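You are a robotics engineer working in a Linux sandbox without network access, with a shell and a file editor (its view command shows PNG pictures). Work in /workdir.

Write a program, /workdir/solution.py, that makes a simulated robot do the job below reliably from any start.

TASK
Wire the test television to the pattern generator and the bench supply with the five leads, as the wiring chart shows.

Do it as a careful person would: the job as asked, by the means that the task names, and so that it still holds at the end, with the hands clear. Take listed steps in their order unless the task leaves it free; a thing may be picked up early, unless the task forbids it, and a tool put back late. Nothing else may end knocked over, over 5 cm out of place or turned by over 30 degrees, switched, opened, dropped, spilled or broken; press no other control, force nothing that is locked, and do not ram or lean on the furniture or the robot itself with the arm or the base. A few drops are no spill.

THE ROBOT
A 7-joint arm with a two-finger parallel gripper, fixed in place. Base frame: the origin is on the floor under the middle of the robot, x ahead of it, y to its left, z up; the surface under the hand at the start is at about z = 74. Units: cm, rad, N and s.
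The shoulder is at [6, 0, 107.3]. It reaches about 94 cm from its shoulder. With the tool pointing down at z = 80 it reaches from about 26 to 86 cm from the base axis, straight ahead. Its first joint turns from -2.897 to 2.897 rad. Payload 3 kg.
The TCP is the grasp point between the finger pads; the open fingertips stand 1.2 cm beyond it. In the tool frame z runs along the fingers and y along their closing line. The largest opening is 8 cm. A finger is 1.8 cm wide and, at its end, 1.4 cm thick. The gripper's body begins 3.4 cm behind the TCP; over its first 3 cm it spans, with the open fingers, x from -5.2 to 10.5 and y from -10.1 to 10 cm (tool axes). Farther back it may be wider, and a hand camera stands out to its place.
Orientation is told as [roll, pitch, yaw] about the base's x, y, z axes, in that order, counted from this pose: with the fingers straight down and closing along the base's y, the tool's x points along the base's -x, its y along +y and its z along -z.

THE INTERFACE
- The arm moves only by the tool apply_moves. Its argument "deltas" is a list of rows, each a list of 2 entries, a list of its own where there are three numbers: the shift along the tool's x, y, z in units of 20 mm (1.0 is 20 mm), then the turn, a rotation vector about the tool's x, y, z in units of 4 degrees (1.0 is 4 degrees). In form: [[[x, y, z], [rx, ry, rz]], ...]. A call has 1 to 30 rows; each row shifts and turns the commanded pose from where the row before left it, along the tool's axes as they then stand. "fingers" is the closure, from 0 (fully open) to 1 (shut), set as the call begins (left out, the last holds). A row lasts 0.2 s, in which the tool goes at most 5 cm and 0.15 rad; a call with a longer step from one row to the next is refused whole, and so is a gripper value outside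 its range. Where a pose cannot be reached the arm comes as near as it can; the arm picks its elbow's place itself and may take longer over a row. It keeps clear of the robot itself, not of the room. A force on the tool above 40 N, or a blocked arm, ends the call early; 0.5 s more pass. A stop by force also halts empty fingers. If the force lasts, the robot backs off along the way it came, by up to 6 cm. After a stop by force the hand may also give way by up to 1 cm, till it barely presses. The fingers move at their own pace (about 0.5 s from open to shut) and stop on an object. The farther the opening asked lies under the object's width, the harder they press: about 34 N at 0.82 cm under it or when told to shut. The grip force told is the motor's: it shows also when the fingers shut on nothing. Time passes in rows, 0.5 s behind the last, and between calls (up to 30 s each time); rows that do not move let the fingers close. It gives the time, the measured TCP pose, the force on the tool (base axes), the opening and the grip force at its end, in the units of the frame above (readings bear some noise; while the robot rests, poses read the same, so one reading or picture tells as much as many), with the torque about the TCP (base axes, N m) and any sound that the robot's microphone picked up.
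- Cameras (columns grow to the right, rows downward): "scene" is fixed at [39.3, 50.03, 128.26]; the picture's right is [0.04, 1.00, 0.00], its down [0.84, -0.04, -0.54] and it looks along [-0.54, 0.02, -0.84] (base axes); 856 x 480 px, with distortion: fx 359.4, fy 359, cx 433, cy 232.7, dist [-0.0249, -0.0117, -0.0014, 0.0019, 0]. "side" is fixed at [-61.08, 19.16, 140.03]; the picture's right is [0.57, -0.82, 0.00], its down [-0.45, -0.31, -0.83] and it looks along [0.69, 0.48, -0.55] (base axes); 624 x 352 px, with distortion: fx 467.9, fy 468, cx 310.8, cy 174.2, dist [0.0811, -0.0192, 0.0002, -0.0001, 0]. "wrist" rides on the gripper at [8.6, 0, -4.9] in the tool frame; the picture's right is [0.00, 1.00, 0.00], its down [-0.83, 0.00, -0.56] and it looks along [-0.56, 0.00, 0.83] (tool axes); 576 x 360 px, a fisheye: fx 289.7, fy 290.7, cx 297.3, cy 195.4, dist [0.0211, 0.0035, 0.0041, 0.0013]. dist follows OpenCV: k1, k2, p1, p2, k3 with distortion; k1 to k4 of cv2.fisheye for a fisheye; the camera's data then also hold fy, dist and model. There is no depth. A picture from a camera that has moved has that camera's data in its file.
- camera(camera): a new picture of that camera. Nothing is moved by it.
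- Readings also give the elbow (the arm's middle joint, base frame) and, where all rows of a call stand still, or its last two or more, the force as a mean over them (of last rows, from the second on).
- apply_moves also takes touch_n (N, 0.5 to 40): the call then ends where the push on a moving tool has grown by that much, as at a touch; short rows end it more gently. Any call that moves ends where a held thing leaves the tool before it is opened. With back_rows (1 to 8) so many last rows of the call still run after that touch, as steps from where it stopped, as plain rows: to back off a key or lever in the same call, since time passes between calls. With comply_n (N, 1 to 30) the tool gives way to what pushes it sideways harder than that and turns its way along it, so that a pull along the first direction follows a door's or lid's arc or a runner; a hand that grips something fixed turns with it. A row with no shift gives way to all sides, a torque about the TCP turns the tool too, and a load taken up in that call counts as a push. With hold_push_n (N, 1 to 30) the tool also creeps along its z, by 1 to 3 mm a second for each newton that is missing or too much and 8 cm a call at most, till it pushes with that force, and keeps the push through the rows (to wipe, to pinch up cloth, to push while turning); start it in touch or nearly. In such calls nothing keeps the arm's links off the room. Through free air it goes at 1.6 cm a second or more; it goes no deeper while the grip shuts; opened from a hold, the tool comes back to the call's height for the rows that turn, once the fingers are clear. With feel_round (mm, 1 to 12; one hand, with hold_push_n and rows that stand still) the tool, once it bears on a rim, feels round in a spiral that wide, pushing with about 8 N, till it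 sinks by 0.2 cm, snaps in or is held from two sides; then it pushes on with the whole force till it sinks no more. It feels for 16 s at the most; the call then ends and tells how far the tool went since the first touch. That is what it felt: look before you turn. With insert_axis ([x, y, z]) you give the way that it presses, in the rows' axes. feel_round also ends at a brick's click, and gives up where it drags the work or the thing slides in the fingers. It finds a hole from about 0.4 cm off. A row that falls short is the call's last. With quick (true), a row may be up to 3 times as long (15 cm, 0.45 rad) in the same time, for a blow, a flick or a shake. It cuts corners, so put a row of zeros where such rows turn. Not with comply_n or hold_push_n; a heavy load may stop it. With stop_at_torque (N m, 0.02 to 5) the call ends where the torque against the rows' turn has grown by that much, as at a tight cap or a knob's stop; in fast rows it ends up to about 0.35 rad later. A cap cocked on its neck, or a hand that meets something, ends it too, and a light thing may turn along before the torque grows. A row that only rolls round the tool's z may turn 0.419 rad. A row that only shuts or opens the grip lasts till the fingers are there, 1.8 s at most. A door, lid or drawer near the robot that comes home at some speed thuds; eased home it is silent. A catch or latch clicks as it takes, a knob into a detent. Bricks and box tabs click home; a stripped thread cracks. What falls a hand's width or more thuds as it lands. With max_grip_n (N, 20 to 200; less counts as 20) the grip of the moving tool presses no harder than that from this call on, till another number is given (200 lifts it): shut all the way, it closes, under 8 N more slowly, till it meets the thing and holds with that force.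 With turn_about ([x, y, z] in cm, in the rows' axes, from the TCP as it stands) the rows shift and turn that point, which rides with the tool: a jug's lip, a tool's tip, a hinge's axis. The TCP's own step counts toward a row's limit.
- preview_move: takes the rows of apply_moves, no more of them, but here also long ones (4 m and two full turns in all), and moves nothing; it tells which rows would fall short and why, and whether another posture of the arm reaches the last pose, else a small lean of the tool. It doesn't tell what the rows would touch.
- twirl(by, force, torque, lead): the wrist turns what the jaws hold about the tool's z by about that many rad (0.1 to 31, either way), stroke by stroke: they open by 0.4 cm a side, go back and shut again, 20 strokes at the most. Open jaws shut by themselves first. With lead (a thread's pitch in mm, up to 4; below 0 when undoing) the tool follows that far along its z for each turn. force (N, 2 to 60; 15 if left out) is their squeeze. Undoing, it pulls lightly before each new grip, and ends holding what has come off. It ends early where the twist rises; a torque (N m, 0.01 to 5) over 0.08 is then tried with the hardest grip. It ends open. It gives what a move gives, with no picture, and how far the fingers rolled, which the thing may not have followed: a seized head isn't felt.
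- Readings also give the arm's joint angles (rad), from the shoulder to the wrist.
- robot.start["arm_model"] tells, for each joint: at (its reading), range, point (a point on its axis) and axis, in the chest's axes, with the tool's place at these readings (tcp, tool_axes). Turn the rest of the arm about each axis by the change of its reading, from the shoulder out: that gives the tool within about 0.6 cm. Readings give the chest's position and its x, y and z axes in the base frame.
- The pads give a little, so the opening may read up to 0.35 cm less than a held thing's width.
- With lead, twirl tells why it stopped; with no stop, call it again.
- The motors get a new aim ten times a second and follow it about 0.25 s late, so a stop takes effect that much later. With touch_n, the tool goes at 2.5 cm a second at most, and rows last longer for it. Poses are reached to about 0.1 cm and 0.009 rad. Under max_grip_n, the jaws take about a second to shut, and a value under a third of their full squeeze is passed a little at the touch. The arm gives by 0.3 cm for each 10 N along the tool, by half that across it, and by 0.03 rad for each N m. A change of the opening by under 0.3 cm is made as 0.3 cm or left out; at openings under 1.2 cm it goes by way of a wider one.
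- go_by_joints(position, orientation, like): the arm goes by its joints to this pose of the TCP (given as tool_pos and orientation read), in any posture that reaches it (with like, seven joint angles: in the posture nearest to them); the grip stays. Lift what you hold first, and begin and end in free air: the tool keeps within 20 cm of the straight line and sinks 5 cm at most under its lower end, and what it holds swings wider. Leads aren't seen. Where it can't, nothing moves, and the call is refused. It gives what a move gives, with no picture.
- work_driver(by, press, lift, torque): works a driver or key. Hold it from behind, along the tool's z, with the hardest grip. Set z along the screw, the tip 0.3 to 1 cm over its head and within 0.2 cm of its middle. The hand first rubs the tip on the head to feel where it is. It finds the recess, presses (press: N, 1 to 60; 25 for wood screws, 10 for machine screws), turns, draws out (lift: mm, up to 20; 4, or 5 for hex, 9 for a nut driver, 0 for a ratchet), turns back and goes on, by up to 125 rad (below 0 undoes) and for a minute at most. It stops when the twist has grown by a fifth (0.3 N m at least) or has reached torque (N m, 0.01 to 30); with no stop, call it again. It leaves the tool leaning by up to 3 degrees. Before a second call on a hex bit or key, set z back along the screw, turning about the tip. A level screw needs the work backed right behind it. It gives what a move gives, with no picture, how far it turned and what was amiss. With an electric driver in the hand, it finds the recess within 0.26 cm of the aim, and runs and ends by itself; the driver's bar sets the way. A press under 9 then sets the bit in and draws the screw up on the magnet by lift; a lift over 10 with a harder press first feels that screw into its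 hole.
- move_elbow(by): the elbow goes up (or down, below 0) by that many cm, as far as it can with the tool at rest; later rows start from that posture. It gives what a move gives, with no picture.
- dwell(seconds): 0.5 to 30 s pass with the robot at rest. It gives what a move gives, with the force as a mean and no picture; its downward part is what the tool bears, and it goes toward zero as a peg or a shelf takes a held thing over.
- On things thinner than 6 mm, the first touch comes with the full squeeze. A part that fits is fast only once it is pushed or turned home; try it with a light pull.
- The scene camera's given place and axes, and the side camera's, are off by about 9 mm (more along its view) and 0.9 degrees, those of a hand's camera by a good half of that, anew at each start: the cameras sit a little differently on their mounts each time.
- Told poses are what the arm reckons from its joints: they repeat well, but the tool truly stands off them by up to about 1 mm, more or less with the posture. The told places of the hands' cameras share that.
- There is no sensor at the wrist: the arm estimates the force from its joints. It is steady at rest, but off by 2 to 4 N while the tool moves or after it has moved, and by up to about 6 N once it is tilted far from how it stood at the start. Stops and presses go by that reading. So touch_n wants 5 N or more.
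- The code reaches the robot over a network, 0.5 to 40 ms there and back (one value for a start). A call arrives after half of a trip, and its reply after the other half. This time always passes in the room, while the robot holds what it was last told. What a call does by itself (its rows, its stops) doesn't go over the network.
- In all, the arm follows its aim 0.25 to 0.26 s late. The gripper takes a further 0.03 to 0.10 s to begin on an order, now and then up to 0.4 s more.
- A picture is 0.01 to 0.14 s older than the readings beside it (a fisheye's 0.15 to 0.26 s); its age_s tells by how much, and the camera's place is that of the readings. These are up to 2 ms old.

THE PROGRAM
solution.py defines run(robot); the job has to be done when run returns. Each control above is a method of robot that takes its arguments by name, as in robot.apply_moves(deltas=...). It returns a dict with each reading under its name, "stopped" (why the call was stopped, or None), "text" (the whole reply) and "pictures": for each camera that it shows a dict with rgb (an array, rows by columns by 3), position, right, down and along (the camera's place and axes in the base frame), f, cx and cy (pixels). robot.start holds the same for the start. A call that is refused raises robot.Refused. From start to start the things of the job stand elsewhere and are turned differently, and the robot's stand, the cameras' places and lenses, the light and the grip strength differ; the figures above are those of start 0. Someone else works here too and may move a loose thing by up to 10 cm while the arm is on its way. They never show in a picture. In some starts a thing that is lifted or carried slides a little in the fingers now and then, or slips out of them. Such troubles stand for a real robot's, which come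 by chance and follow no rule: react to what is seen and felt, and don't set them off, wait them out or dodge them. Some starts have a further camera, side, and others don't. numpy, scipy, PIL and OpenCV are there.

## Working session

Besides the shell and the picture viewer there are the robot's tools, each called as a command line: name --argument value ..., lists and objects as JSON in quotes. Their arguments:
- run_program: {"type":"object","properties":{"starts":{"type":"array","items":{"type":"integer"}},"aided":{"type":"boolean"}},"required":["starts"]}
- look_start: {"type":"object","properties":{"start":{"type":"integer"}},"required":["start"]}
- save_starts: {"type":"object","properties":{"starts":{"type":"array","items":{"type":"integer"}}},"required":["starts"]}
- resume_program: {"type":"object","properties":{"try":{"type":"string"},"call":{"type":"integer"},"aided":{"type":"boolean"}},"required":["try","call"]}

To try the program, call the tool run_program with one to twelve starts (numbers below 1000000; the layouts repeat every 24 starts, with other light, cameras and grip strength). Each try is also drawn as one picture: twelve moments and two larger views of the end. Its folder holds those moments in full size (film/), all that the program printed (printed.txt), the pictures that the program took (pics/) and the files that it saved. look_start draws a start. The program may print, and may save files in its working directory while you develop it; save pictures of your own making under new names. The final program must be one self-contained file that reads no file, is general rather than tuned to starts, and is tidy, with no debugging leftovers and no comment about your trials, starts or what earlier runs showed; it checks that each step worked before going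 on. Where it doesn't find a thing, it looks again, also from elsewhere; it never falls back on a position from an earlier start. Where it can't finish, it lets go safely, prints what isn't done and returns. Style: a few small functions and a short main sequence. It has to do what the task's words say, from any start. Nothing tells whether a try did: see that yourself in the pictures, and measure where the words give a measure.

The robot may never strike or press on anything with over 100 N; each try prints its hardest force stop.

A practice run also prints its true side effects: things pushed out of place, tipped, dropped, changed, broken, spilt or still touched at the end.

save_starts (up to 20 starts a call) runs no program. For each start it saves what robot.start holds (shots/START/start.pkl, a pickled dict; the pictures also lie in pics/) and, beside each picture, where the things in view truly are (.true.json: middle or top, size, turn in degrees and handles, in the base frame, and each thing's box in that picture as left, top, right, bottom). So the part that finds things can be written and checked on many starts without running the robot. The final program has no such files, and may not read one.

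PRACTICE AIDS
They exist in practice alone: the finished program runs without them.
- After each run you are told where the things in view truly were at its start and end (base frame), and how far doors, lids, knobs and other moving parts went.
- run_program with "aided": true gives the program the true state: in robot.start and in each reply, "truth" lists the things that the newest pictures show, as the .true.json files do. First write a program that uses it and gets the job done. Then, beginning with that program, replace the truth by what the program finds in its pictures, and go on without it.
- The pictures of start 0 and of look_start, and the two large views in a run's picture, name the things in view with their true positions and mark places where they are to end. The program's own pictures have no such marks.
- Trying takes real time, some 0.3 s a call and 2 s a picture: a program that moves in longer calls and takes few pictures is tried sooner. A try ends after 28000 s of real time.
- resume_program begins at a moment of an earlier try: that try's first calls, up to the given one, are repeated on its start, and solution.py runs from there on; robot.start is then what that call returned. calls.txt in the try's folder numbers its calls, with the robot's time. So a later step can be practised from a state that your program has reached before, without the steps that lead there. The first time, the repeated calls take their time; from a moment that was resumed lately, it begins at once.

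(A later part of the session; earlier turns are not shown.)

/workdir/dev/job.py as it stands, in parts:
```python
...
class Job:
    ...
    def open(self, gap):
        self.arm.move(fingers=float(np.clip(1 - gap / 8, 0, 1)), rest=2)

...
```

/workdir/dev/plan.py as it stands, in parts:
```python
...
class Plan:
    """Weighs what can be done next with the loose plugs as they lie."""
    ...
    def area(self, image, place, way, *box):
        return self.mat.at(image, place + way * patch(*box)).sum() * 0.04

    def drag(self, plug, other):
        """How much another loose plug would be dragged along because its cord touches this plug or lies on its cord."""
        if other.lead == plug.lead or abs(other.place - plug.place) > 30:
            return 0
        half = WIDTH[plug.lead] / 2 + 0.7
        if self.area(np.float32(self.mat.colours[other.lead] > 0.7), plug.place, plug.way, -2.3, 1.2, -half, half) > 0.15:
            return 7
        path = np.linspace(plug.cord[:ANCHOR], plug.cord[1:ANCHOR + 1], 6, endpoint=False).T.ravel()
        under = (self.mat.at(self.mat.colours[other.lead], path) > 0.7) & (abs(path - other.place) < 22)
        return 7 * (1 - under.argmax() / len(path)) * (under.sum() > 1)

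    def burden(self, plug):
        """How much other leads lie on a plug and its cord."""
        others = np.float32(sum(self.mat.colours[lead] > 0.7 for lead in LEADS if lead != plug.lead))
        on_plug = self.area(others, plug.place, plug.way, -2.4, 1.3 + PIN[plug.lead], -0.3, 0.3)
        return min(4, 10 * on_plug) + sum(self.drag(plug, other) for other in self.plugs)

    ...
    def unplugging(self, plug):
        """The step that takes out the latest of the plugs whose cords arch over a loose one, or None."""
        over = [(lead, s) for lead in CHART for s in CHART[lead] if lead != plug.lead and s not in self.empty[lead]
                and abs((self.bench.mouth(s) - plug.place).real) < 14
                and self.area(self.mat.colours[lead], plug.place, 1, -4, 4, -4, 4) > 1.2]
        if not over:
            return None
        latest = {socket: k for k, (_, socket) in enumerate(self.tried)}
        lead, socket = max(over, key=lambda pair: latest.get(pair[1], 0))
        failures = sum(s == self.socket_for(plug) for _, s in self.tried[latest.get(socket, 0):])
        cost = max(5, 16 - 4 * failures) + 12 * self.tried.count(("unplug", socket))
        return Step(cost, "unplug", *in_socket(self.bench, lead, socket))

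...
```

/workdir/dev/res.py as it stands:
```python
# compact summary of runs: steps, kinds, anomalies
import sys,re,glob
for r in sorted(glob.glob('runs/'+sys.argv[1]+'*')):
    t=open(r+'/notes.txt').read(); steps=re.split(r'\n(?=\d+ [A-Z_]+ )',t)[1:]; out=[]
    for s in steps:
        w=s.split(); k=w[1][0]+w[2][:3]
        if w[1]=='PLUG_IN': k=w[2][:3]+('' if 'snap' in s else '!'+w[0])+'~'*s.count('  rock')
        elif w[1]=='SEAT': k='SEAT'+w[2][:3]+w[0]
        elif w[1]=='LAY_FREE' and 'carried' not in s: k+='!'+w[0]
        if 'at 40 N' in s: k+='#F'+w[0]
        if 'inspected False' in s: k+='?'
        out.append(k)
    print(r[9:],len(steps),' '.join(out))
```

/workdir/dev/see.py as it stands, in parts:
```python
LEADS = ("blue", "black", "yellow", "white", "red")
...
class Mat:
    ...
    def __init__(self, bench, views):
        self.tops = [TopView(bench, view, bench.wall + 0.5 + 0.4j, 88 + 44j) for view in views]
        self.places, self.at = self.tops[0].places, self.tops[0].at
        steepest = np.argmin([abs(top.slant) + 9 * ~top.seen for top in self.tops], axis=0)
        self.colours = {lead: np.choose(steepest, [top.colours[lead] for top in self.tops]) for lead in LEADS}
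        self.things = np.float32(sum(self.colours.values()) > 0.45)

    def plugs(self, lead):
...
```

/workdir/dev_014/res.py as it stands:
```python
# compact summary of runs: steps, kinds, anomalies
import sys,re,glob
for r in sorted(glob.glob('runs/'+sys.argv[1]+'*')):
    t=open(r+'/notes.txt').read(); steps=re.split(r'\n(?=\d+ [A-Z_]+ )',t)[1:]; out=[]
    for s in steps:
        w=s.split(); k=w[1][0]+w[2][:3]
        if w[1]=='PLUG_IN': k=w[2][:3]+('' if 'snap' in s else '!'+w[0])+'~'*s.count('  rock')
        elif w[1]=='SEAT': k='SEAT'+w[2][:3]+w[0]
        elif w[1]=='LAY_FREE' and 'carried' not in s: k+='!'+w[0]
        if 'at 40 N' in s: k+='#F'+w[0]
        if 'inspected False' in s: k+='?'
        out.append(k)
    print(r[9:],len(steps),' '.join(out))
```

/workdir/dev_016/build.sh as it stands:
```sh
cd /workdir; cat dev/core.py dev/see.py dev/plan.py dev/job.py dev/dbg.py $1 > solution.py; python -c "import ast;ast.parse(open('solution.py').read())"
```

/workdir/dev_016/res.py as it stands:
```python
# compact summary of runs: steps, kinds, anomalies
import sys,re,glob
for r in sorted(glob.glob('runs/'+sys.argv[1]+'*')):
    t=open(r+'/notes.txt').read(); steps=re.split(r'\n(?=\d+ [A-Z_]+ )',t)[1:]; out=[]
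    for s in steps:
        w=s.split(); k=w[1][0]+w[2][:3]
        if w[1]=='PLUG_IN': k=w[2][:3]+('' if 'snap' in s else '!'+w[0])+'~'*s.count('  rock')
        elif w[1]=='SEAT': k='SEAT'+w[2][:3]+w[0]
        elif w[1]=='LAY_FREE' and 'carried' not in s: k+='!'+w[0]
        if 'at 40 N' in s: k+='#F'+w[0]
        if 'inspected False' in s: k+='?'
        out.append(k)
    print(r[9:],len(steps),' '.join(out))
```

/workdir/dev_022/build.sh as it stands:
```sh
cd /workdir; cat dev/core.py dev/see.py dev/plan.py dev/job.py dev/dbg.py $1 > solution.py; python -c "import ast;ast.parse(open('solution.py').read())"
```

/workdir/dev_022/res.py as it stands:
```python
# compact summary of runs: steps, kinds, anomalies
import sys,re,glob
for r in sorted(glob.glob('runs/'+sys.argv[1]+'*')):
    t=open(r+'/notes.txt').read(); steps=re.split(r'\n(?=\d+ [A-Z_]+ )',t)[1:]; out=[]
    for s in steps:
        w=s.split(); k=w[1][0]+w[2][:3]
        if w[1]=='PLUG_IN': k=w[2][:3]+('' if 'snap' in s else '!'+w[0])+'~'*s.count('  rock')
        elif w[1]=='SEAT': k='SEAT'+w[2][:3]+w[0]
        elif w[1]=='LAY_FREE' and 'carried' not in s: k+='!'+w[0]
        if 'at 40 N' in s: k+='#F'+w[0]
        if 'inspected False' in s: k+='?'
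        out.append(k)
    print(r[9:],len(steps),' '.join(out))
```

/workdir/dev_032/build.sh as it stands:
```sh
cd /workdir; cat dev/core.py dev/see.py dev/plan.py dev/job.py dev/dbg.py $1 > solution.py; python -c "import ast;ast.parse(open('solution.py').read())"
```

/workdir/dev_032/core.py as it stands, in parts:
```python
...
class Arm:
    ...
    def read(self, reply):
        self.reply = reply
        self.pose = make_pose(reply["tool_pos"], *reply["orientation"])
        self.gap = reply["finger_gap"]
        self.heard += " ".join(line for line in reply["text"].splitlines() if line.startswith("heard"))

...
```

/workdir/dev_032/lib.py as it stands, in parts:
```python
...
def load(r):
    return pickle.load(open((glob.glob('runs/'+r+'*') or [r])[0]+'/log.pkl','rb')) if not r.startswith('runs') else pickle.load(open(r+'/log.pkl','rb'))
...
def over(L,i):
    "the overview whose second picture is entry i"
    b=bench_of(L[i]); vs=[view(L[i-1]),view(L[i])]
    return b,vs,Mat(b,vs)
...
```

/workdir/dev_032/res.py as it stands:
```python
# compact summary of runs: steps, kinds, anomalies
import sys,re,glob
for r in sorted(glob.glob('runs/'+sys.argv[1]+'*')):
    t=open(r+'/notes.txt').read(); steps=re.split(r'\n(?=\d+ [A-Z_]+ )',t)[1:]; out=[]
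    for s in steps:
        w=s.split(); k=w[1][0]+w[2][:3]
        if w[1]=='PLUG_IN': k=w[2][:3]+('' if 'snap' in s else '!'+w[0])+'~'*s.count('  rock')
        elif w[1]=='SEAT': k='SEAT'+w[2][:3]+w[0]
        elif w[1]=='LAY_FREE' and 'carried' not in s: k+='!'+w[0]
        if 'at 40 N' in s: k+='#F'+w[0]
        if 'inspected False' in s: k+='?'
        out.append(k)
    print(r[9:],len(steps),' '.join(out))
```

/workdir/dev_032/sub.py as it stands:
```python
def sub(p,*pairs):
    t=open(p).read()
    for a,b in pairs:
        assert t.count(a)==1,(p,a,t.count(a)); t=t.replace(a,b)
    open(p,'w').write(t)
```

View /workdir/v/m.png

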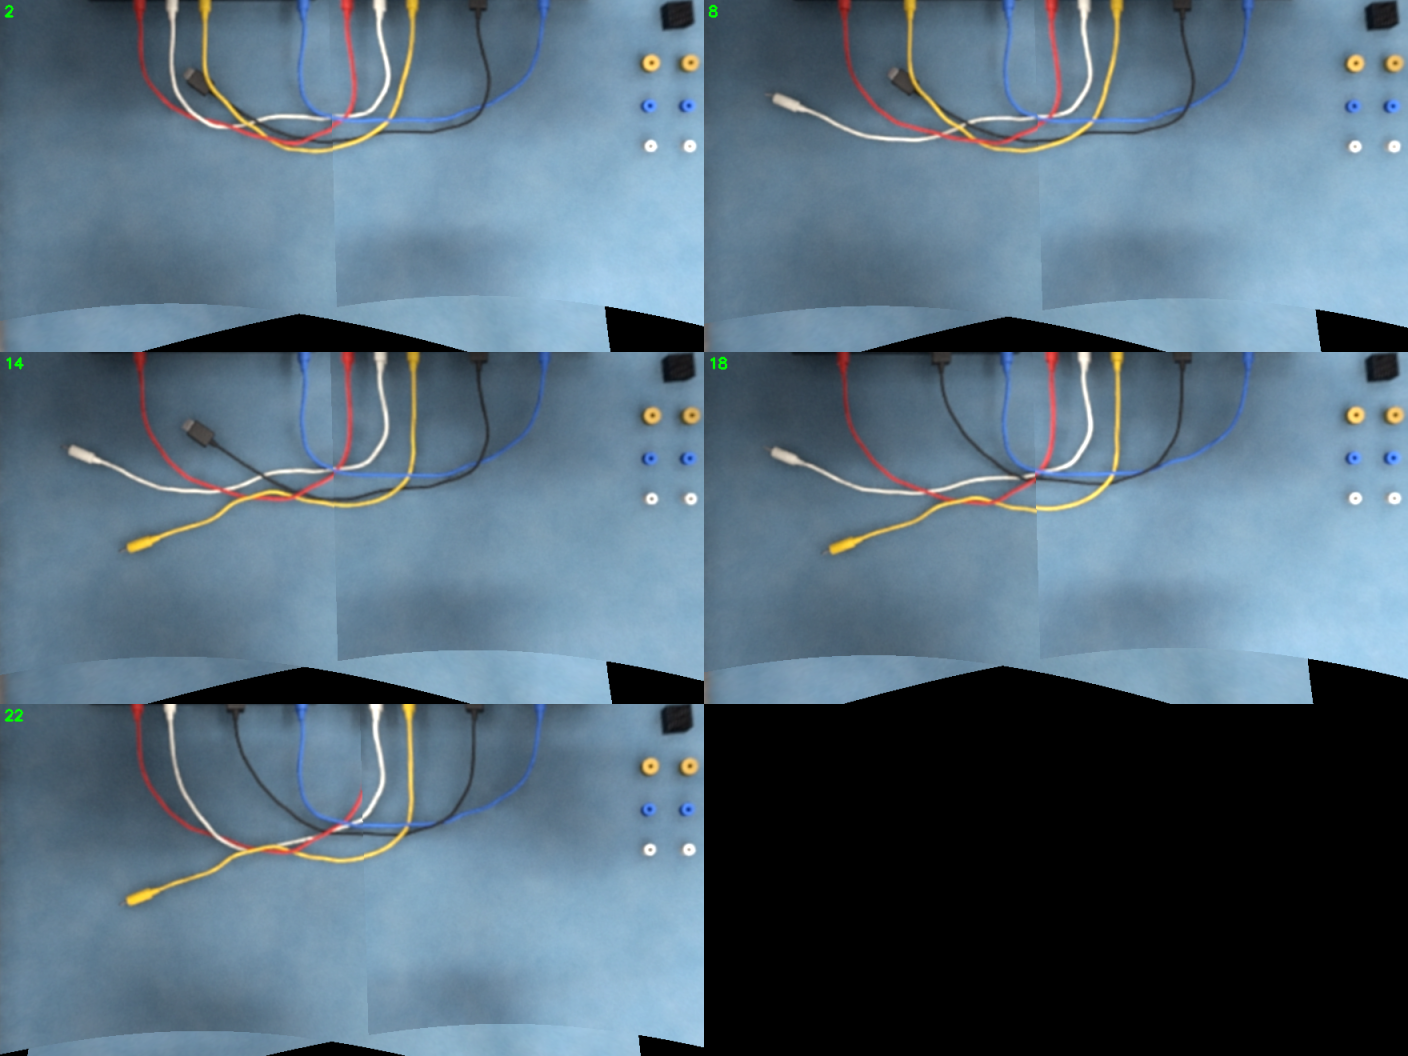

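```bash
cd /workdir && cat > /tmp/ed.py <<'EOF'
exec(open('dev/sub.py').read())
sub('dev/see.py',('''        self.things = np.float32(sum(self.colours.values()) > 0.45)
''','''        self.plain = {lead: np.float32(m > 0.7) for lead, m in self.colours.items()}
        self.things = np.float32(sum(self.colours.values()) > 0.45)
'''))
sub('dev/plan.py',('self.area(np.float32(self.mat.colours[other.lead] > 0.7), plug.place','self.area(self.mat.plain[other.lead], plug.place'),
('others = np.float32(sum(self.mat.colours[lead] > 0.7 for lead in LEADS if lead != plug.lead))','others = sum(self.mat.plain[lead] for lead in LEADS if lead != plug.lead)'),
('self.area(self.mat.colours[lead], plug.place, 1, -4, 4, -4, 4) > 1.2]','self.area(self.mat.plain[lead], plug.place, 1, -4, 4, -4, 4) > 0.6]'))
EOF
python /tmp/ed.py; cat > /tmp/a.py <<'EOF'
exec(open('/workdir/dev/lib.py').read())
for r,I in (('034_start96',(1,7,17,21)),('032_start107',(84,))):
  L=load(r)
  for i in I:
    b,vs,mat=over(L,i); plan=Plan(b,mat,L[i]['empty'],[])
    for p in plan.plugs: print(i,p.lead,{l:round(float(plan.area(mat.plain[l],p.place,1,-4,4,-4,4)),1) for l in LEADS if l!=p.lead})
EOF
python /tmp/a.py; sh dev/build.sh; rm -rf dev_035; cp -r dev dev_035
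```

```text
1 black {'blue': 0.0, 'yellow': 3.0, 'white': 4.3, 'red': 0.8}
7 black {'blue': 0.0, 'yellow': 3.1, 'white': 0.0, 'red': 0.7}
7 white {'blue': 0.0, 'black': 0.0, 'yellow': 0.0, 'red': 0.0}
17 yellow {'blue': 0.0, 'black': 0.1, 'white': 0.0, 'red': 0.0}
17 white {'blue': 0.0, 'black': 0.0, 'yellow': 0.0, 'red': 0.0}
21 yellow {'blue': 0.0, 'black': 0.1, 'white': 0.0, 'red': 0.0}
84 black {'blue': 0.0, 'yellow': 0.0, 'white': 1.8, 'red': 3.5}
84 yellow {'blue': 0.0, 'black': 0.1, 'white': 0.0, 'red': 0.0}
84 white {'blue': 0.0, 'black': 0.0, 'yellow': 0.0, 'red': 0.0}
```

```bash
cd /workdir && sed -i 's/-4, 4, -4, 4) > 0.6\]/-4, 4, -4, 4) > 1]/' dev/plan.py && sh dev/build.sh && cp dev/plan.py dev_035/ && grep -c "4) > 1\]" solution.py
```

```text
1
```

run_program --starts '[72,73,74,75,76,77,78,79,80,81,82,83]'

```text
start 72: the program ran to its end; ended at 585 s after 353 calls; force stops 0; side effects: none; picture: runs/035_start72/film.png
truly, at the start (base frame, cm): blue power lead middle [5.8, 61.7, 74.3]; blue power plug middle [-19.6, 63.2, 74.6], turned 87.0 degrees; blue power plug middle [31.3, 60.5, 74.6], turned -93.0 degrees; black digital lead middle [6.8, 68.3, 74.3]; black digital plug middle [-18.6, 67.3, 74.6], turned 92.0 degrees; black digital plug middle [32.2, 69.3, 74.6], turned -88.0 degrees; yellow video lead middle [12.3, 51.9, 74.3]; yellow video plug middle [-13.3, 51.8, 74.6], turned 89.0 degrees; yellow video plug middle [38.0, 51.9, 74.6], turned -90.0 degrees; white audio lead middle [17.3, 65.4, 74.3]; white audio plug middle [-8.3, 66.0, 74.6], turned 89.0 degrees; white audio plug middle [43.0, 65.0, 74.6], turned -91.0 degrees; red audio lead middle [12.7, 51.4, 74.4]; red audio plug middle [-12.4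, 56.8, 74.6], turned 83.0 degrees; red audio plug middle [37.7, 45.4, 74.6], turned -103.0 degrees
truly, at the end (base frame, cm): blue power lead middle [1.2, 61.1, 76.4]; blue power plug middle [-14.4, 71.7, 78.5], turned 0.0 degrees; blue power plug middle [16.4, 71.7, 78.5], turned 0.0 degrees; black digital lead middle [9.5, 60.8, 76.2]; black digital plug middle [-6.9, 71.7, 78.5], turned 0.0 degrees; black digital plug middle [23.8, 71.6, 78.5], turned 0.0 degrees; yellow video lead middle [12.8, 60.4, 75.8]; yellow video plug middle [0.5, 71.9, 78.5], turned 0.0 degrees; yellow video plug middle [27.5, 71.9, 78.5], turned 0.0 degrees; white audio lead middle [18.4, 60.6, 75.9]; white audio plug middle [4.2, 71.9, 78.5], turned -1.0 degrees; white audio plug middle [31.2, 71.9, 78.5], turned 0.0 degrees; red audio lead middle [21.1, 60.1, 76.0]; red audio plug middle [7.9, 71.9, 78.5], turned 0.0 degrees; red audio plug middle [34.9, 71.9, 78.5], turned 0.0 degrees
steps 17

start 73: the program ran to its end; ended at 641 s after 366 calls; force stops 0; side effects: none; picture: runs/035_start73/film.png
truly, at the start (base frame, cm): blue power lead middle [51.6, 37.3, 74.3]; blue power plug middle [32.6, 54.2, 74.6], turned 48.0 degrees; blue power plug middle [70.7, 20.5, 74.6], turned -132.0 degrees; black digital lead middle [66.6, 37.2, 74.3]; black digital plug middle [50.1, 56.3, 74.6], turned 41.0 degrees; black digital plug middle [82.7, 17.7, 74.6], turned -140.0 degrees; yellow video lead middle [44.4, 25.7, 74.3]; yellow video plug middle [31.9, 46.4, 74.6], turned 38.0 degrees; yellow video plug middle [62.3, 8.7, 74.6], turned -135.0 degrees; white audio lead middle [69.9, 34.4, 74.3]; white audio plug middle [49.9, 50.1, 74.6],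 turned 46.0 degrees; white audio plug middle [89.6, 18.3, 74.6], turned -128.0 degrees; red audio lead middle [47.5, 30.5, 74.4]; red audio plug middle [26.6, 45.0, 74.6], turned 49.0 degrees; red audio plug middle [68.1, 15.7, 74.6], turned -125.0 degrees; white spacer middle [25.9, 58.5, 74.6], turned 135.0 degrees
truly, at the end (base frame, cm): blue power lead middle [51.1, 42.3, 76.1]; blue power plug middle [47.6, 60.8, 78.6], turned -45.0 degrees; blue power plug middle [69.4, 39.1, 78.5], turned -45.0 degrees; black digital lead middle [57.2, 36.7, 75.8]; black digital plug middle [52.8, 55.5, 78.5], turned -45.0 degrees; black digital plug middle [74.5, 33.8, 78.6], turned -45.0 degrees; yellow video lead middle [58.8, 33.8, 75.8]; yellow video plug middle [58.3, 50.5, 78.5], turned -45.0 degrees; yellow video plug middle [77.4, 31.4, 78.5], turned -45.0 degrees; white audio lead middle [63.2, 29.7, 75.7]; white audio plug middle [60.9, 47.9, 78.5], turned 135.0 degrees; white audio plug middle [80.0, 28.8, 78.5], turned 136.0 degrees; red audio lead middle [63.8, 30.0, 75.9]; red audio plug middle [63.5, 45.2, 78.5], turned -45.0 degrees; red audio plug middle [82.6, 26.2, 78.5], turned -45.0 degrees
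steps 17

start 74: the program ran to its end; ended at 656 s after 401 calls; force stops 0; side effects: none; picture: runs/035_start74/film.png
truly, at the start (base frame, cm): blue power lead middle [51.9, 39.8, 74.3]; blue power plug middle [33.2, 57.1, 74.6], turned 47.0 degrees; blue power plug middle [70.7, 22.6, 74.6], turned -133.0 degrees; black digital lead middle [60.6, 41.9, 74.3]; black digital plug middle [42.6, 59.8, 74.6], turned 45.0 degrees; black digital plug middle [78.7, 24.0, 74.6], turned -135.0 degrees; yellow video lead middle [42.3, 38.1, 74.4]; yellow video plug middle [22.5, 54.1, 74.6], turned 58.0 degrees; yellow video plug middle [58.7, 18.7, 74.6], turned -138.0 degrees; white audio lead middle [64.7, 33.2, 74.3]; white audio plug middle [47.1, 52.0, 74.6], turned 43.0 degrees; white audio plug middle [82.4, 14.6, 74.6], turned -137.0 degrees; red audio lead middle [47.4, 31.0, 74.3]; red audio plug middle [40.6, 53.7, 74.6], turned -12.0 degrees; red audio plug middle [63.7, 11.7, 74.6], turned -137.0 degrees; white spacer middle [25.9, 58.5, 74.6], turned 135.0 degrees
truly, at the end (base frame, cm): blue power lead middle [52.2, 42.2, 76.1]; blue power plug middle [47.6, 60.8, 78.4], turned -45.0 degrees; blue power plug middle [69.3, 39.1, 78.5], turned -45.0 degrees; black digital lead middle [57.4, 36.6, 76.1]; black digital plug middle [52.8, 55.5, 78.6], turned -45.0 degrees; black digital plug middle [74.6, 33.8, 78.5], turned -45.0 degrees; yellow video lead middle [58.9, 33.4, 76.0]; yellow video plug middle [58.3, 50.5, 78.5], turned -45.0 degrees; yellow video plug middle [77.4, 31.4, 78.5], turned -45.0 degrees; white audio lead middle [62.7, 30.7, 75.9]; white audio plug middle [60.9, 47.9, 78.5], turned -45.0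 degrees; white audio plug middle [80.0, 28.8, 78.5], turned -45.0 degrees; red audio lead middle [63.8, 28.1, 76.3]; red audio plug middle [63.5, 45.3, 78.5], turned 135.0 degrees; red audio plug middle [82.6, 26.2, 78.5], turned 135.0 degrees
steps 20

start 75: the program ran to its end; ended at 586 s after 355 calls; force stops 0; side effects: none; picture: runs/035_start75/film.png
truly, at the start (base frame, cm): blue power lead middle [52.2, 38.7, 74.3]; blue power plug middle [33.1, 55.0, 74.6], turned 43.0 degrees; blue power plug middle [71.2, 22.1, 74.6], turned -137.0 degrees; black digital lead middle [65.2, 39.8, 74.3]; black digital plug middle [47.1, 57.6, 74.6], turned 45.0 degrees; black digital plug middle [83.3, 21.9, 74.6], turned -135.0 degrees; yellow video lead middle [40.0, 34.5, 74.3]; yellow video plug middle [22.8, 53.6, 74.6], turned 42.0 degrees; yellow video plug middle [57.1, 15.3, 74.6], turned -138.0 degrees; white audio lead middle [62.8, 34.4, 74.3]; white audio plug middle [44.7, 52.6, 74.6], turned 45.0 degrees; white audio plug middle [81.1, 16.3, 74.6], turned -135.0 degrees; red audio lead middle [51.8, 39.8, 74.4]; red audio plug middle [36.0, 60.0, 74.6], turned 45.0 degrees; red audio plug middle [66.4, 18.8, 74.6], turned -140.0 degrees; white spacer middle [25.9, 58.5, 74.6], turned 135.0 degrees
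truly, at the end (base frame, cm): blue power lead middle [51.7, 42.3, 76.0]; blue power plug middle [47.6, 60.8, 78.5], turned -45.0 degrees; blue power plug middle [69.3, 39.1, 78.5], turned -45.0 degrees; black digital lead middle [57.0, 36.8, 75.9]; black digital plug middle [52.8, 55.5, 78.5], turned -45.0 degrees; black digital plug middle [74.5, 33.8, 78.6], turned -45.0 degrees; yellow video lead middle [59.1, 32.9, 76.0]; yellow video plug middle [58.3, 50.5, 78.5], turned -45.0 degrees; yellow video plug middle [77.4, 31.4, 78.5], turned -45.0 degrees; white audio lead middle [62.1, 31.3, 75.8]; white audio plug middle [60.9, 47.9, 78.5], turned -45.0 degrees; white audio plug middle [80.0, 28.8, 78.5], turned -45.0 degrees; red audio lead middle [63.8, 29.4, 76.0]; red audio plug middle [63.5, 45.3, 78.5], turned -45.0 degrees; red audio plug middle [82.6, 26.2, 78.5], turned -45.0 degrees
steps 17

start 76: the program ran to its end; ended at 552 s after 353 calls; force stops 0; side effects: none; picture: runs/035_start76/film.png
truly, at the start (base frame, cm): blue power lead middle [11.2, 60.4, 74.3]; blue power plug middle [-14.3, 60.5, 74.7], turned 90.0 degrees; blue power plug middle [36.7, 60.8, 74.7], turned -90.0 degrees; black digital lead middle [6.7, 65.5, 74.3]; black digital plug middle [-18.1, 66.6, 74.6], turned 98.0 degrees; black digital plug middle [30.3, 69.2, 74.6], turned -61.0 degrees; yellow video lead middle [4.1, 51.0, 74.3]; yellow video plug middle [-20.9, 55.7, 74.6], turned 88.0 degrees; yellow video plug middle [29.3, 46.6, 74.6], turned -101.0 degrees; white audio lead middle [18.7, 60.2, 74.6]; white audio plug middle [-4.9, 63.9, 74.7], turned -126.0 degrees; white audio plug middle [43.3, 64.8, 74.6], turned 97.0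 degrees; red audio lead middle [5.9, 54.4, 74.4]; red audio plug middle [-19.4, 51.1, 74.6], turned 94.0 degrees; red audio plug middle [31.2, 56.6, 74.6], turned -84.0 degrees
truly, at the end (base frame, cm): blue power lead middle [2.0, 61.1, 75.9]; blue power plug middle [-14.3, 71.7, 78.5], turned 0.0 degrees; blue power plug middle [16.4, 71.7, 78.5], turned 0.0 degrees; black digital lead middle [8.7, 61.0, 76.0]; black digital plug middle [-6.9, 71.6, 78.5], turned 0.0 degrees; black digital plug middle [23.8, 71.6, 78.5], turned 0.0 degrees; yellow video lead middle [13.8, 59.9, 76.2]; yellow video plug middle [0.5, 71.9, 78.5], turned 0.0 degrees; yellow video plug middle [27.5, 71.9, 78.5], turned 0.0 degrees; white audio lead middle [17.6, 59.9, 76.2]; white audio plug middle [4.2, 71.9, 78.5], turned 180.0 degrees; white audio plug middle [31.2, 71.9, 78.5], turned -180.0 degrees; red audio lead middle [20.3, 60.4, 76.2]; red audio plug middle [7.9, 71.9, 78.5], turned 0.0 degrees; red audio plug middle [34.9, 71.9, 78.5], turned 0.0 degrees
steps 17

start 77: the program ran to its end; ended at 599 s after 369 calls; force stops 0; side effects: none; picture: runs/035_start77/film.png
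truly, at the start (base frame, cm): blue power lead middle [60.5, -16.3, 74.3]; blue power plug middle [60.4, 9.2, 74.6], turned 0.0 degrees; blue power plug middle [60.8, -41.7, 74.6], turned -180.0 degrees; black digital lead middle [68.3, -14.4, 74.3]; black digital plug middle [69.1, 11.1, 74.6], turned -1.0 degrees; black digital plug middle [66.0, -39.7, 74.7], turned 169.0 degrees; yellow video lead middle [50.1, -7.3, 74.3]; yellow video plug middle [49.5, 18.4, 74.6], turned 1.0 degrees; yellow video plug middle [50.8, -33.0, 74.6], turned -179.0 degrees; white audio lead middle [66.0, -24.2, 74.3]; white audio plug middle [63.8, 1.2, 74.6], turned -1.0 degrees; white audio plug middle [71.9, -49.2, 74.6], turned -169.0 degrees; red audio lead middle [55.6, -15.3, 74.3]; red audio plug middle [57.1, 10.4, 74.6], turned -3.0 degrees; red audio plug middle [54.3, -41.0, 74.6], turned 177.0 degrees; white spacer middle [54.7, 23.1, 74.6], turned 90.0 degrees
truly, at the end (base frame, cm): blue power lead middle [61.2, -6.5, 76.0]; blue power plug middle [71.7, 9.3, 78.5], turned -90.0 degrees; blue power plug middle [71.7, -21.4, 78.5], turned -90.0 degrees; black digital lead middle [61.4, -15.0, 76.0]; black digital plug middle [71.6, 1.9, 78.5], turned -90.0 degrees; black digital plug middle [71.6, -28.8, 78.5], turned -91.0 degrees; yellow video lead middle [60.1, -18.0, 76.0]; yellow video plug middle [71.9, -5.5, 78.5], turned -90.0 degrees; yellow video plug middle [71.9, -32.5, 78.5], turned -90.0 degrees; white audio lead middle [60.4, -23.4, 75.7]; white audio plug middle [71.9, -9.2, 78.5], turned -90.0 degrees; white audio plug middle [71.9, -36.2, 78.5], turned -90.0 degrees; red audio lead middle [60.2, -25.1, 76.2]; red audio plug middle [71.9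, -12.9, 78.5], turned -90.0 degrees; red audio plug middle [71.9, -39.9, 78.5], turned -90.0 degrees
steps 18

start 78: the program ran to its end; ended at 570 s after 347 calls; force stops 0; side effects: none; picture: runs/035_start78/film.png
truly, at the start (base frame, cm): blue power lead middle [52.3, 36.5, 74.3]; blue power plug middle [34.7, 54.9, 74.6], turned 44.0 degrees; blue power plug middle [70.1, 18.3, 74.6], turned -136.0 degrees; black digital lead middle [60.3, 40.7, 74.3]; black digital plug middle [41.1, 57.2, 74.6], turned 46.0 degrees; black digital plug middle [79.0, 23.5, 74.6], turned -137.0 degrees; yellow video lead middle [41.4, 32.3, 74.3]; yellow video plug middle [23.0, 50.2, 74.6], turned 46.0 degrees; yellow video plug middle [59.9, 14.4, 74.6], turned -134.0 degrees; white audio lead middle [64.5, 34.0, 74.3]; white audio plug middle [49.3, 53.6, 74.7], turned 19.0 degrees; white audio plug middle [82.4, 15.8, 74.6], turned -140.0 degrees; red audio lead middle [53.0, 26.8, 74.3]; red audio plug middle [32.6, 42.4, 74.6], turned 53.0 degrees; red audio plug middle [73.6, 11.4, 74.6], turned -127.0 degrees
truly, at the end (base frame, cm): blue power lead middle [51.8, 41.6, 76.1]; blue power plug middle [47.6, 60.8, 78.5], turned -45.0 degrees; blue power plug middle [69.4, 39.1, 78.5], turned -45.0 degrees; black digital lead middle [56.4, 36.9, 76.0]; black digital plug middle [52.8, 55.5, 78.5], turned -45.0 degrees; black digital plug middle [74.5, 33.8, 78.5], turned -45.0 degrees; yellow video lead middle [59.9, 32.1, 76.0]; yellow video plug middle [58.3, 50.5, 78.5], turned -45.0 degrees; yellow video plug middle [77.4, 31.4, 78.5], turned -45.0 degrees; white audio lead middle [61.6, 31.3, 76.0]; white audio plug middle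 [60.9, 47.9, 78.5], turned -45.0 degrees; white audio plug middle [80.0, 28.8, 78.5], turned -45.0 degrees; red audio lead middle [64.3, 27.8, 76.2]; red audio plug middle [63.5, 45.3, 78.5], turned -45.0 degrees; red audio plug middle [82.6, 26.1, 78.5], turned -44.0 degrees
steps 16

start 79: the program ran to its end; ended at 633 s after 386 calls; force stops 0; side effects: none; picture: runs/035_start79/film.png
truly, at the start (base frame, cm): blue power lead middle [57.4, -7.6, 74.3]; blue power plug middle [57.1, 17.9, 74.6], turned 1.0 degrees; blue power plug middle [57.9, -33.0, 74.6], turned -179.0 degrees; black digital lead middle [68.8, -17.7, 74.3]; black digital plug middle [69.9, 7.7, 74.6], turned -2.0 degrees; black digital plug middle [67.7, -43.1, 74.6], turned 178.0 degrees; yellow video lead middle [50.0, -13.7, 74.3]; yellow video plug middle [51.8, 11.9, 74.6], turned -4.0 degrees; yellow video plug middle [48.2, -39.3, 74.6], turned 176.0 degrees; white audio lead middle [64.2, -18.2, 74.3]; white audio plug middle [64.3, 7.5, 74.6], turned 0.0 degrees; white audio plug middle [64.3, -43.9, 74.6], turned -180.0 degrees; red audio lead middle [56.3, -19.9, 74.5]; red audio plug middle [44.1, 1.4, 74.7], turned 57.0 degrees; red audio plug middle [60.0, -44.9, 74.6], turned -176.0 degrees; white spacer middle [54.7, 23.1, 74.6], turned 90.0 degrees
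truly, at the end (base frame, cm): blue power lead middle [61.2, -6.3, 75.8]; blue power plug middle [71.7, 9.4, 78.5], turned -90.0 degrees; blue power plug middle [71.7, -21.4, 78.5], turned -90.0 degrees; black digital lead middle [63.1, -14.4, 75.5]; black digital plug middle [71.6, 2.0, 78.5], turned -90.0 degrees; black digital plug middle [71.6, -28.8, 78.5], turned -89.0 degrees; yellow video lead middle [60.3, -20.6, 76.3]; yellow video plug middle [71.9, -5.5, 78.5], turned -90.0 degrees; yellow video plug middle [71.9, -32.5, 78.5], turned -90.0 degrees; white audio lead middle [63.4, -20.6, 75.9]; white audio plug middle [71.9, -9.2, 78.5], turned 89.0 degrees; white audio plug middle [71.9, -36.2, 78.5], turned -90.0 degrees; red audio lead middle [63.6, -23.5, 77.0]; red audio plug middle [71.9, -12.9, 78.5], turned -90.0 degrees; red audio plug middle [71.9, -39.9, 78.5], turned -91.0 degrees
steps 18

start 80: the program ran to its end; ended at 541 s after 325 calls; force stops 0; side effects: none; picture: runs/035_start80/film.png
truly, at the start (base frame, cm): blue power lead middle [59.5, -0.5, 74.3]; blue power plug middle [61.1, 24.9, 74.6], turned -3.0 degrees; blue power plug middle [58.1, -25.9, 74.6], turned 177.0 degrees; black digital lead middle [65.6, -7.2, 74.3]; black digital plug middle [64.1, 17.9, 74.6], turned -6.0 degrees; black digital plug middle [67.6, -32.4, 74.6], turned -175.0 degrees; yellow video lead middle [50.4, 5.5, 74.3]; yellow video plug middle [51.2, 31.1, 74.6], turned -2.0 degrees; yellow video plug middle [49.7, -20.2, 74.7], turned 178.0 degrees; white audio lead middle [65.8, 3.0, 74.4]; white audio plug middle [68.2, 28.0, 74.6], turned 5.0 degrees; white audio plug middle [64.7, -21.3, 74.6], turned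 -160.0 degrees; red audio lead middle [50.9, -4.3, 74.3]; red audio plug middle [55.0, 21.1, 74.6], turned -9.0 degrees; red audio plug middle [47.2, -29.7, 74.6], turned 172.0 degrees; white spacer middle [54.7, 33.1, 74.6], turned 90.0 degrees
truly, at the end (base frame, cm): blue power lead middle [61.0, 3.6, 76.4]; blue power plug middle [71.7, 19.3, 78.5], turned -90.0 degrees; blue power plug middle [71.6, -11.4, 78.6], turned -89.0 degrees; black digital lead middle [61.9, -4.8, 75.6]; black digital plug middle [71.6, 11.9, 78.5], turned -90.0 degrees; black digital plug middle [71.6, -18.8, 78.5], turned -90.0 degrees; yellow video lead middle [61.0, -6.3, 76.2]; yellow video plug middle [71.9, 4.5, 78.5], turned -90.0 degrees; yellow video plug middle [71.9, -22.5, 78.5], turned -90.0 degrees; white audio lead middle [61.7, -10.3, 75.8]; white audio plug middle [71.9, 0.8, 78.5], turned -90.0 degrees; white audio plug middle [71.9, -26.2, 78.5], turned 90.0 degrees; red audio lead middle [62.9, -18.0, 76.7]; red audio plug middle [71.9, -2.9, 78.5], turned -90.0 degrees; red audio plug middle [71.9, -29.9, 78.5], turned -90.0 degrees
steps 15

start 81: the program ran to its end; ended at 563 s after 357 calls; force stops 0; side effects: none; picture: runs/035_start81/film.png
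truly, at the start (base frame, cm): blue power lead middle [59.9, -17.9, 74.3]; blue power plug middle [60.5, 7.5, 74.6], turned -1.0 degrees; blue power plug middle [59.6, -43.4, 74.6], turned 179.0 degrees; black digital lead middle [67.0, -15.2, 74.3]; black digital plug middle [64.9, 10.1, 74.6], turned 4.0 degrees; black digital plug middle [68.8, -40.7, 74.6], turned -176.0 degrees; yellow video lead middle [49.2, -7.7, 74.3]; yellow video plug middle [51.8, 17.9, 74.6], turned -6.0 degrees; yellow video plug middle [46.4, -33.2, 74.6], turned 174.0 degrees; white audio lead middle [65.6, -25.7, 74.3]; white audio plug middle [63.9, 0.0, 74.6], turned 5.0 degrees; white audio plug middle [67.9, -51.3, 74.6], turned -176.0 degrees; red audio lead middle [53.6, -15.6, 74.3]; red audio plug middle [53.8, 10.1, 74.6], turned 0.0 degrees; red audio plug middle [53.7, -41.3, 74.6], turned 180.0 degrees; white spacer middle [54.7, 23.1, 74.6], turned 90.0 degrees
truly, at the end (base frame, cm): blue power lead middle [61.0, -7.1, 76.3]; blue power plug middle [71.7, 9.4, 78.6], turned -89.0 degrees; blue power plug middle [71.7, -21.4, 78.5], turned -90.0 degrees; black digital lead middle [60.9, -13.8, 76.0]; black digital plug middle [71.6, 2.0, 78.5], turned -90.0 degrees; black digital plug middle [71.6, -28.8, 78.6], turned -90.0 degrees; yellow video lead middle [60.0, -19.4, 76.0]; yellow video plug middle [71.9, -5.5, 78.5], turned -90.0 degrees; yellow video plug middle [71.9, -32.5, 78.5], turned -90.0 degrees; white audio lead middle [60.5, -21.4, 75.9]; white audio plug middle [71.9, -9.2, 78.5], turned -90.0 degrees; white audio plug middle [71.9, -36.2, 78.5], turned -90.0 degrees; red audio lead middle [60.3, -25.3, 76.3]; red audio plug middle [71.9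, -12.9, 78.5], turned -90.0 degrees; red audio plug middle [71.9, -39.9, 78.5], turned -90.0 degrees
steps 17

start 82: the program ran to its end; ended at 702 s after 403 calls; force stops 0; side effects: none; picture: runs/035_start82/film.png
truly, at the start (base frame, cm): blue power lead middle [54.9, 40.2, 74.3]; blue power plug middle [37.3, 58.6, 74.6], turned 44.0 degrees; blue power plug middle [72.7, 22.0, 74.6], turned -136.0 degrees; black digital lead middle [60.5, 45.7, 74.3]; black digital plug middle [42.7, 63.8, 74.6], turned 45.0 degrees; black digital plug middle [78.5, 27.6, 74.6], turned -135.0 degrees; yellow video lead middle [47.5, 35.4, 74.3]; yellow video plug middle [30.1, 54.3, 74.6], turned 42.0 degrees; yellow video plug middle [65.0, 16.5, 74.6], turned -137.0 degrees; white audio lead middle [67.5, 33.0, 74.3]; white audio plug middle [48.6, 50.4, 74.6], turned 48.0 degrees; white audio plug middle [86.7, 15.9, 74.6], turned -132.0 degrees; red audio lead middle [56.1, 31.5, 74.3]; red audio plug middle [41.5, 51.9, 74.6], turned 21.0 degrees; red audio plug middle [74.8, 14.1, 74.6], turned -131.0 degrees; white spacer middle [25.9, 58.5, 74.6], turned 135.0 degrees
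truly, at the end (base frame, cm): blue power lead middle [51.2, 41.9, 76.1]; blue power plug middle [47.6, 60.8, 78.5], turned -44.0 degrees; blue power plug middle [69.3, 39.1, 78.5], turned -45.0 degrees; black digital lead middle [56.1, 37.0, 76.0]; black digital plug middle [52.8, 55.6, 78.5], turned -45.0 degrees; black digital plug middle [74.5, 33.8, 78.6], turned -46.0 degrees; yellow video lead middle [58.9, 33.2, 75.9]; yellow video plug middle [58.3, 50.5, 78.5], turned -45.0 degrees; yellow video plug middle [77.4, 31.4, 78.5], turned -45.0 degrees; white audio lead middle [61.9, 29.8, 76.3]; white audio plug middle [60.9, 47.9, 78.5], turned 135.0 degrees; white audio plug middle [80.0, 28.8, 78.5], turned 135.0 degrees; red audio lead middle [63.6, 29.6, 76.2]; red audio plug middle [63.5, 45.3, 78.5], turned -45.0 degrees; red audio plug middle [82.6, 26.2, 78.5], turned -45.0 degrees
steps 19

start 83: the program ran to its end; ended at 770 s after 447 calls; force stops 0; side effects: none; picture: runs/035_start83/film.png
truly, at the start (base frame, cm): blue power lead middle [44.7, 45.0, 74.3]; blue power plug middle [27.0, 63.4, 74.6], turned 44.0 degrees; blue power plug middle [62.5, 26.9, 74.6], turned -136.0 degrees; black digital lead middle [52.2, 52.0, 74.3]; black digital plug middle [34.3, 70.1, 74.6], turned 45.0 degrees; black digital plug middle [70.1, 34.0, 74.6], turned -135.0 degrees; yellow video lead middle [35.5, 40.2, 74.3]; yellow video plug middle [19.7, 59.2, 74.6], turned 27.0 degrees; yellow video plug middle [54.0, 23.3, 74.6], turned -144.0 degrees; white audio lead middle [64.1, 44.0, 74.3]; white audio plug middle [45.1, 61.3, 74.6], turned 48.0 degrees; white audio plug middle [82.8, 26.4, 74.6], turned -135.0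 degrees; red audio lead middle [40.7, 33.2, 74.4]; red audio plug middle [28.1, 55.4, 74.6], turned 27.0 degrees; red audio plug middle [57.1, 13.7, 74.6], turned -144.0 degrees
truly, at the end (base frame, cm): blue power lead middle [44.1, 49.3, 75.9]; blue power plug middle [40.5, 67.9, 78.5], turned -45.0 degrees; blue power plug middle [62.3, 46.2, 78.5], turned -45.0 degrees; black digital lead middle [50.2, 43.8, 76.5]; black digital plug middle [45.8, 62.6, 78.6], turned -45.0 degrees; black digital plug middle [67.5, 40.9, 78.5], turned -45.0 degrees; yellow video lead middle [52.3, 41.3, 75.8]; yellow video plug middle [51.2, 57.6, 78.5], turned -45.0 degrees; yellow video plug middle [70.3, 38.5, 78.5], turned -45.0 degrees; white audio lead middle [59.5, 38.3, 75.7]; white audio plug middle [53.8, 54.9, 78.5], turned 135.0 degrees; white audio plug middle [72.9, 35.8, 78.5], turned 135.0 degrees; red audio lead middle [56.7, 36.7, 75.9]; red audio plug middle [56.4, 52.3, 78.5], turned -45.0 degrees; red audio plug middle [75.5, 33.2, 78.5], turned -46.0 degrees
steps 22
```

```bash
cd /workdir; python dev/res.py 035 | cut -c1-200
```

```text
start72 17 Rwhi Lblu Rbla Lblu Rbla blu yel red Lwhi bla whi red Lbla whi yel blu bla
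start73 17 Rbla Rwhi Lwhi Rbla Rwhi blu red whi yel red bla Lwhi Lbla whi yel blu bla
start74 20 Rwhi Rbla Lyel Rbla Lred Lwhi Lblu Lwhi Lblu Rbla whi yel yel blu bla red whi red bla blu
start75 17 Lwhi Rbla Rwhi Lred Lwhi Rbla whi red yel bla bla blu blu yel red whi SEATbla68?
start76 17 Rbla Rbla red whi bla yel blu Lred Lwhi bla!42 Lyel bla blu whi yel red SEATwhi70?
start77 18 Lblu Rbla Rwhi Rbla blu red yel Rwhi whi yel bla whi red Lblu bla blu SEATbla67? SEATblu71?
start78 16 Rwhi Rbla blu yel red Lblu Lred Lwhi Lyel bla whi yel red whi bla blu
start79 18 Lred Rwhi Lwhi Rbla Rbla Rbla red yel whi Rbla bla blu bla blu Lred yel whi red
start80 15 Rbla Rwhi Rbla Lblu Rwhi blu whi red whi yel bla bla blu red yel
start81 17 Rwhi Rwhi Rbla blu yel red whi Rbla Lwhi bla whi yel red Lblu Rbla bla blu
start82 19 Rwhi Rwhi Lblu Rbla Rbla whi red yel bla~ blu Lwhi Rbla Lred blu SEATbla62? bla yel red~ whi
start83 22 Rbla Rbla Rbla Rbla Lblu Rwhi Rwhi Rwhi Rwhi blu Lwhi yel Lbla whi yel bla red whi red blu bla SEATblu90?
```

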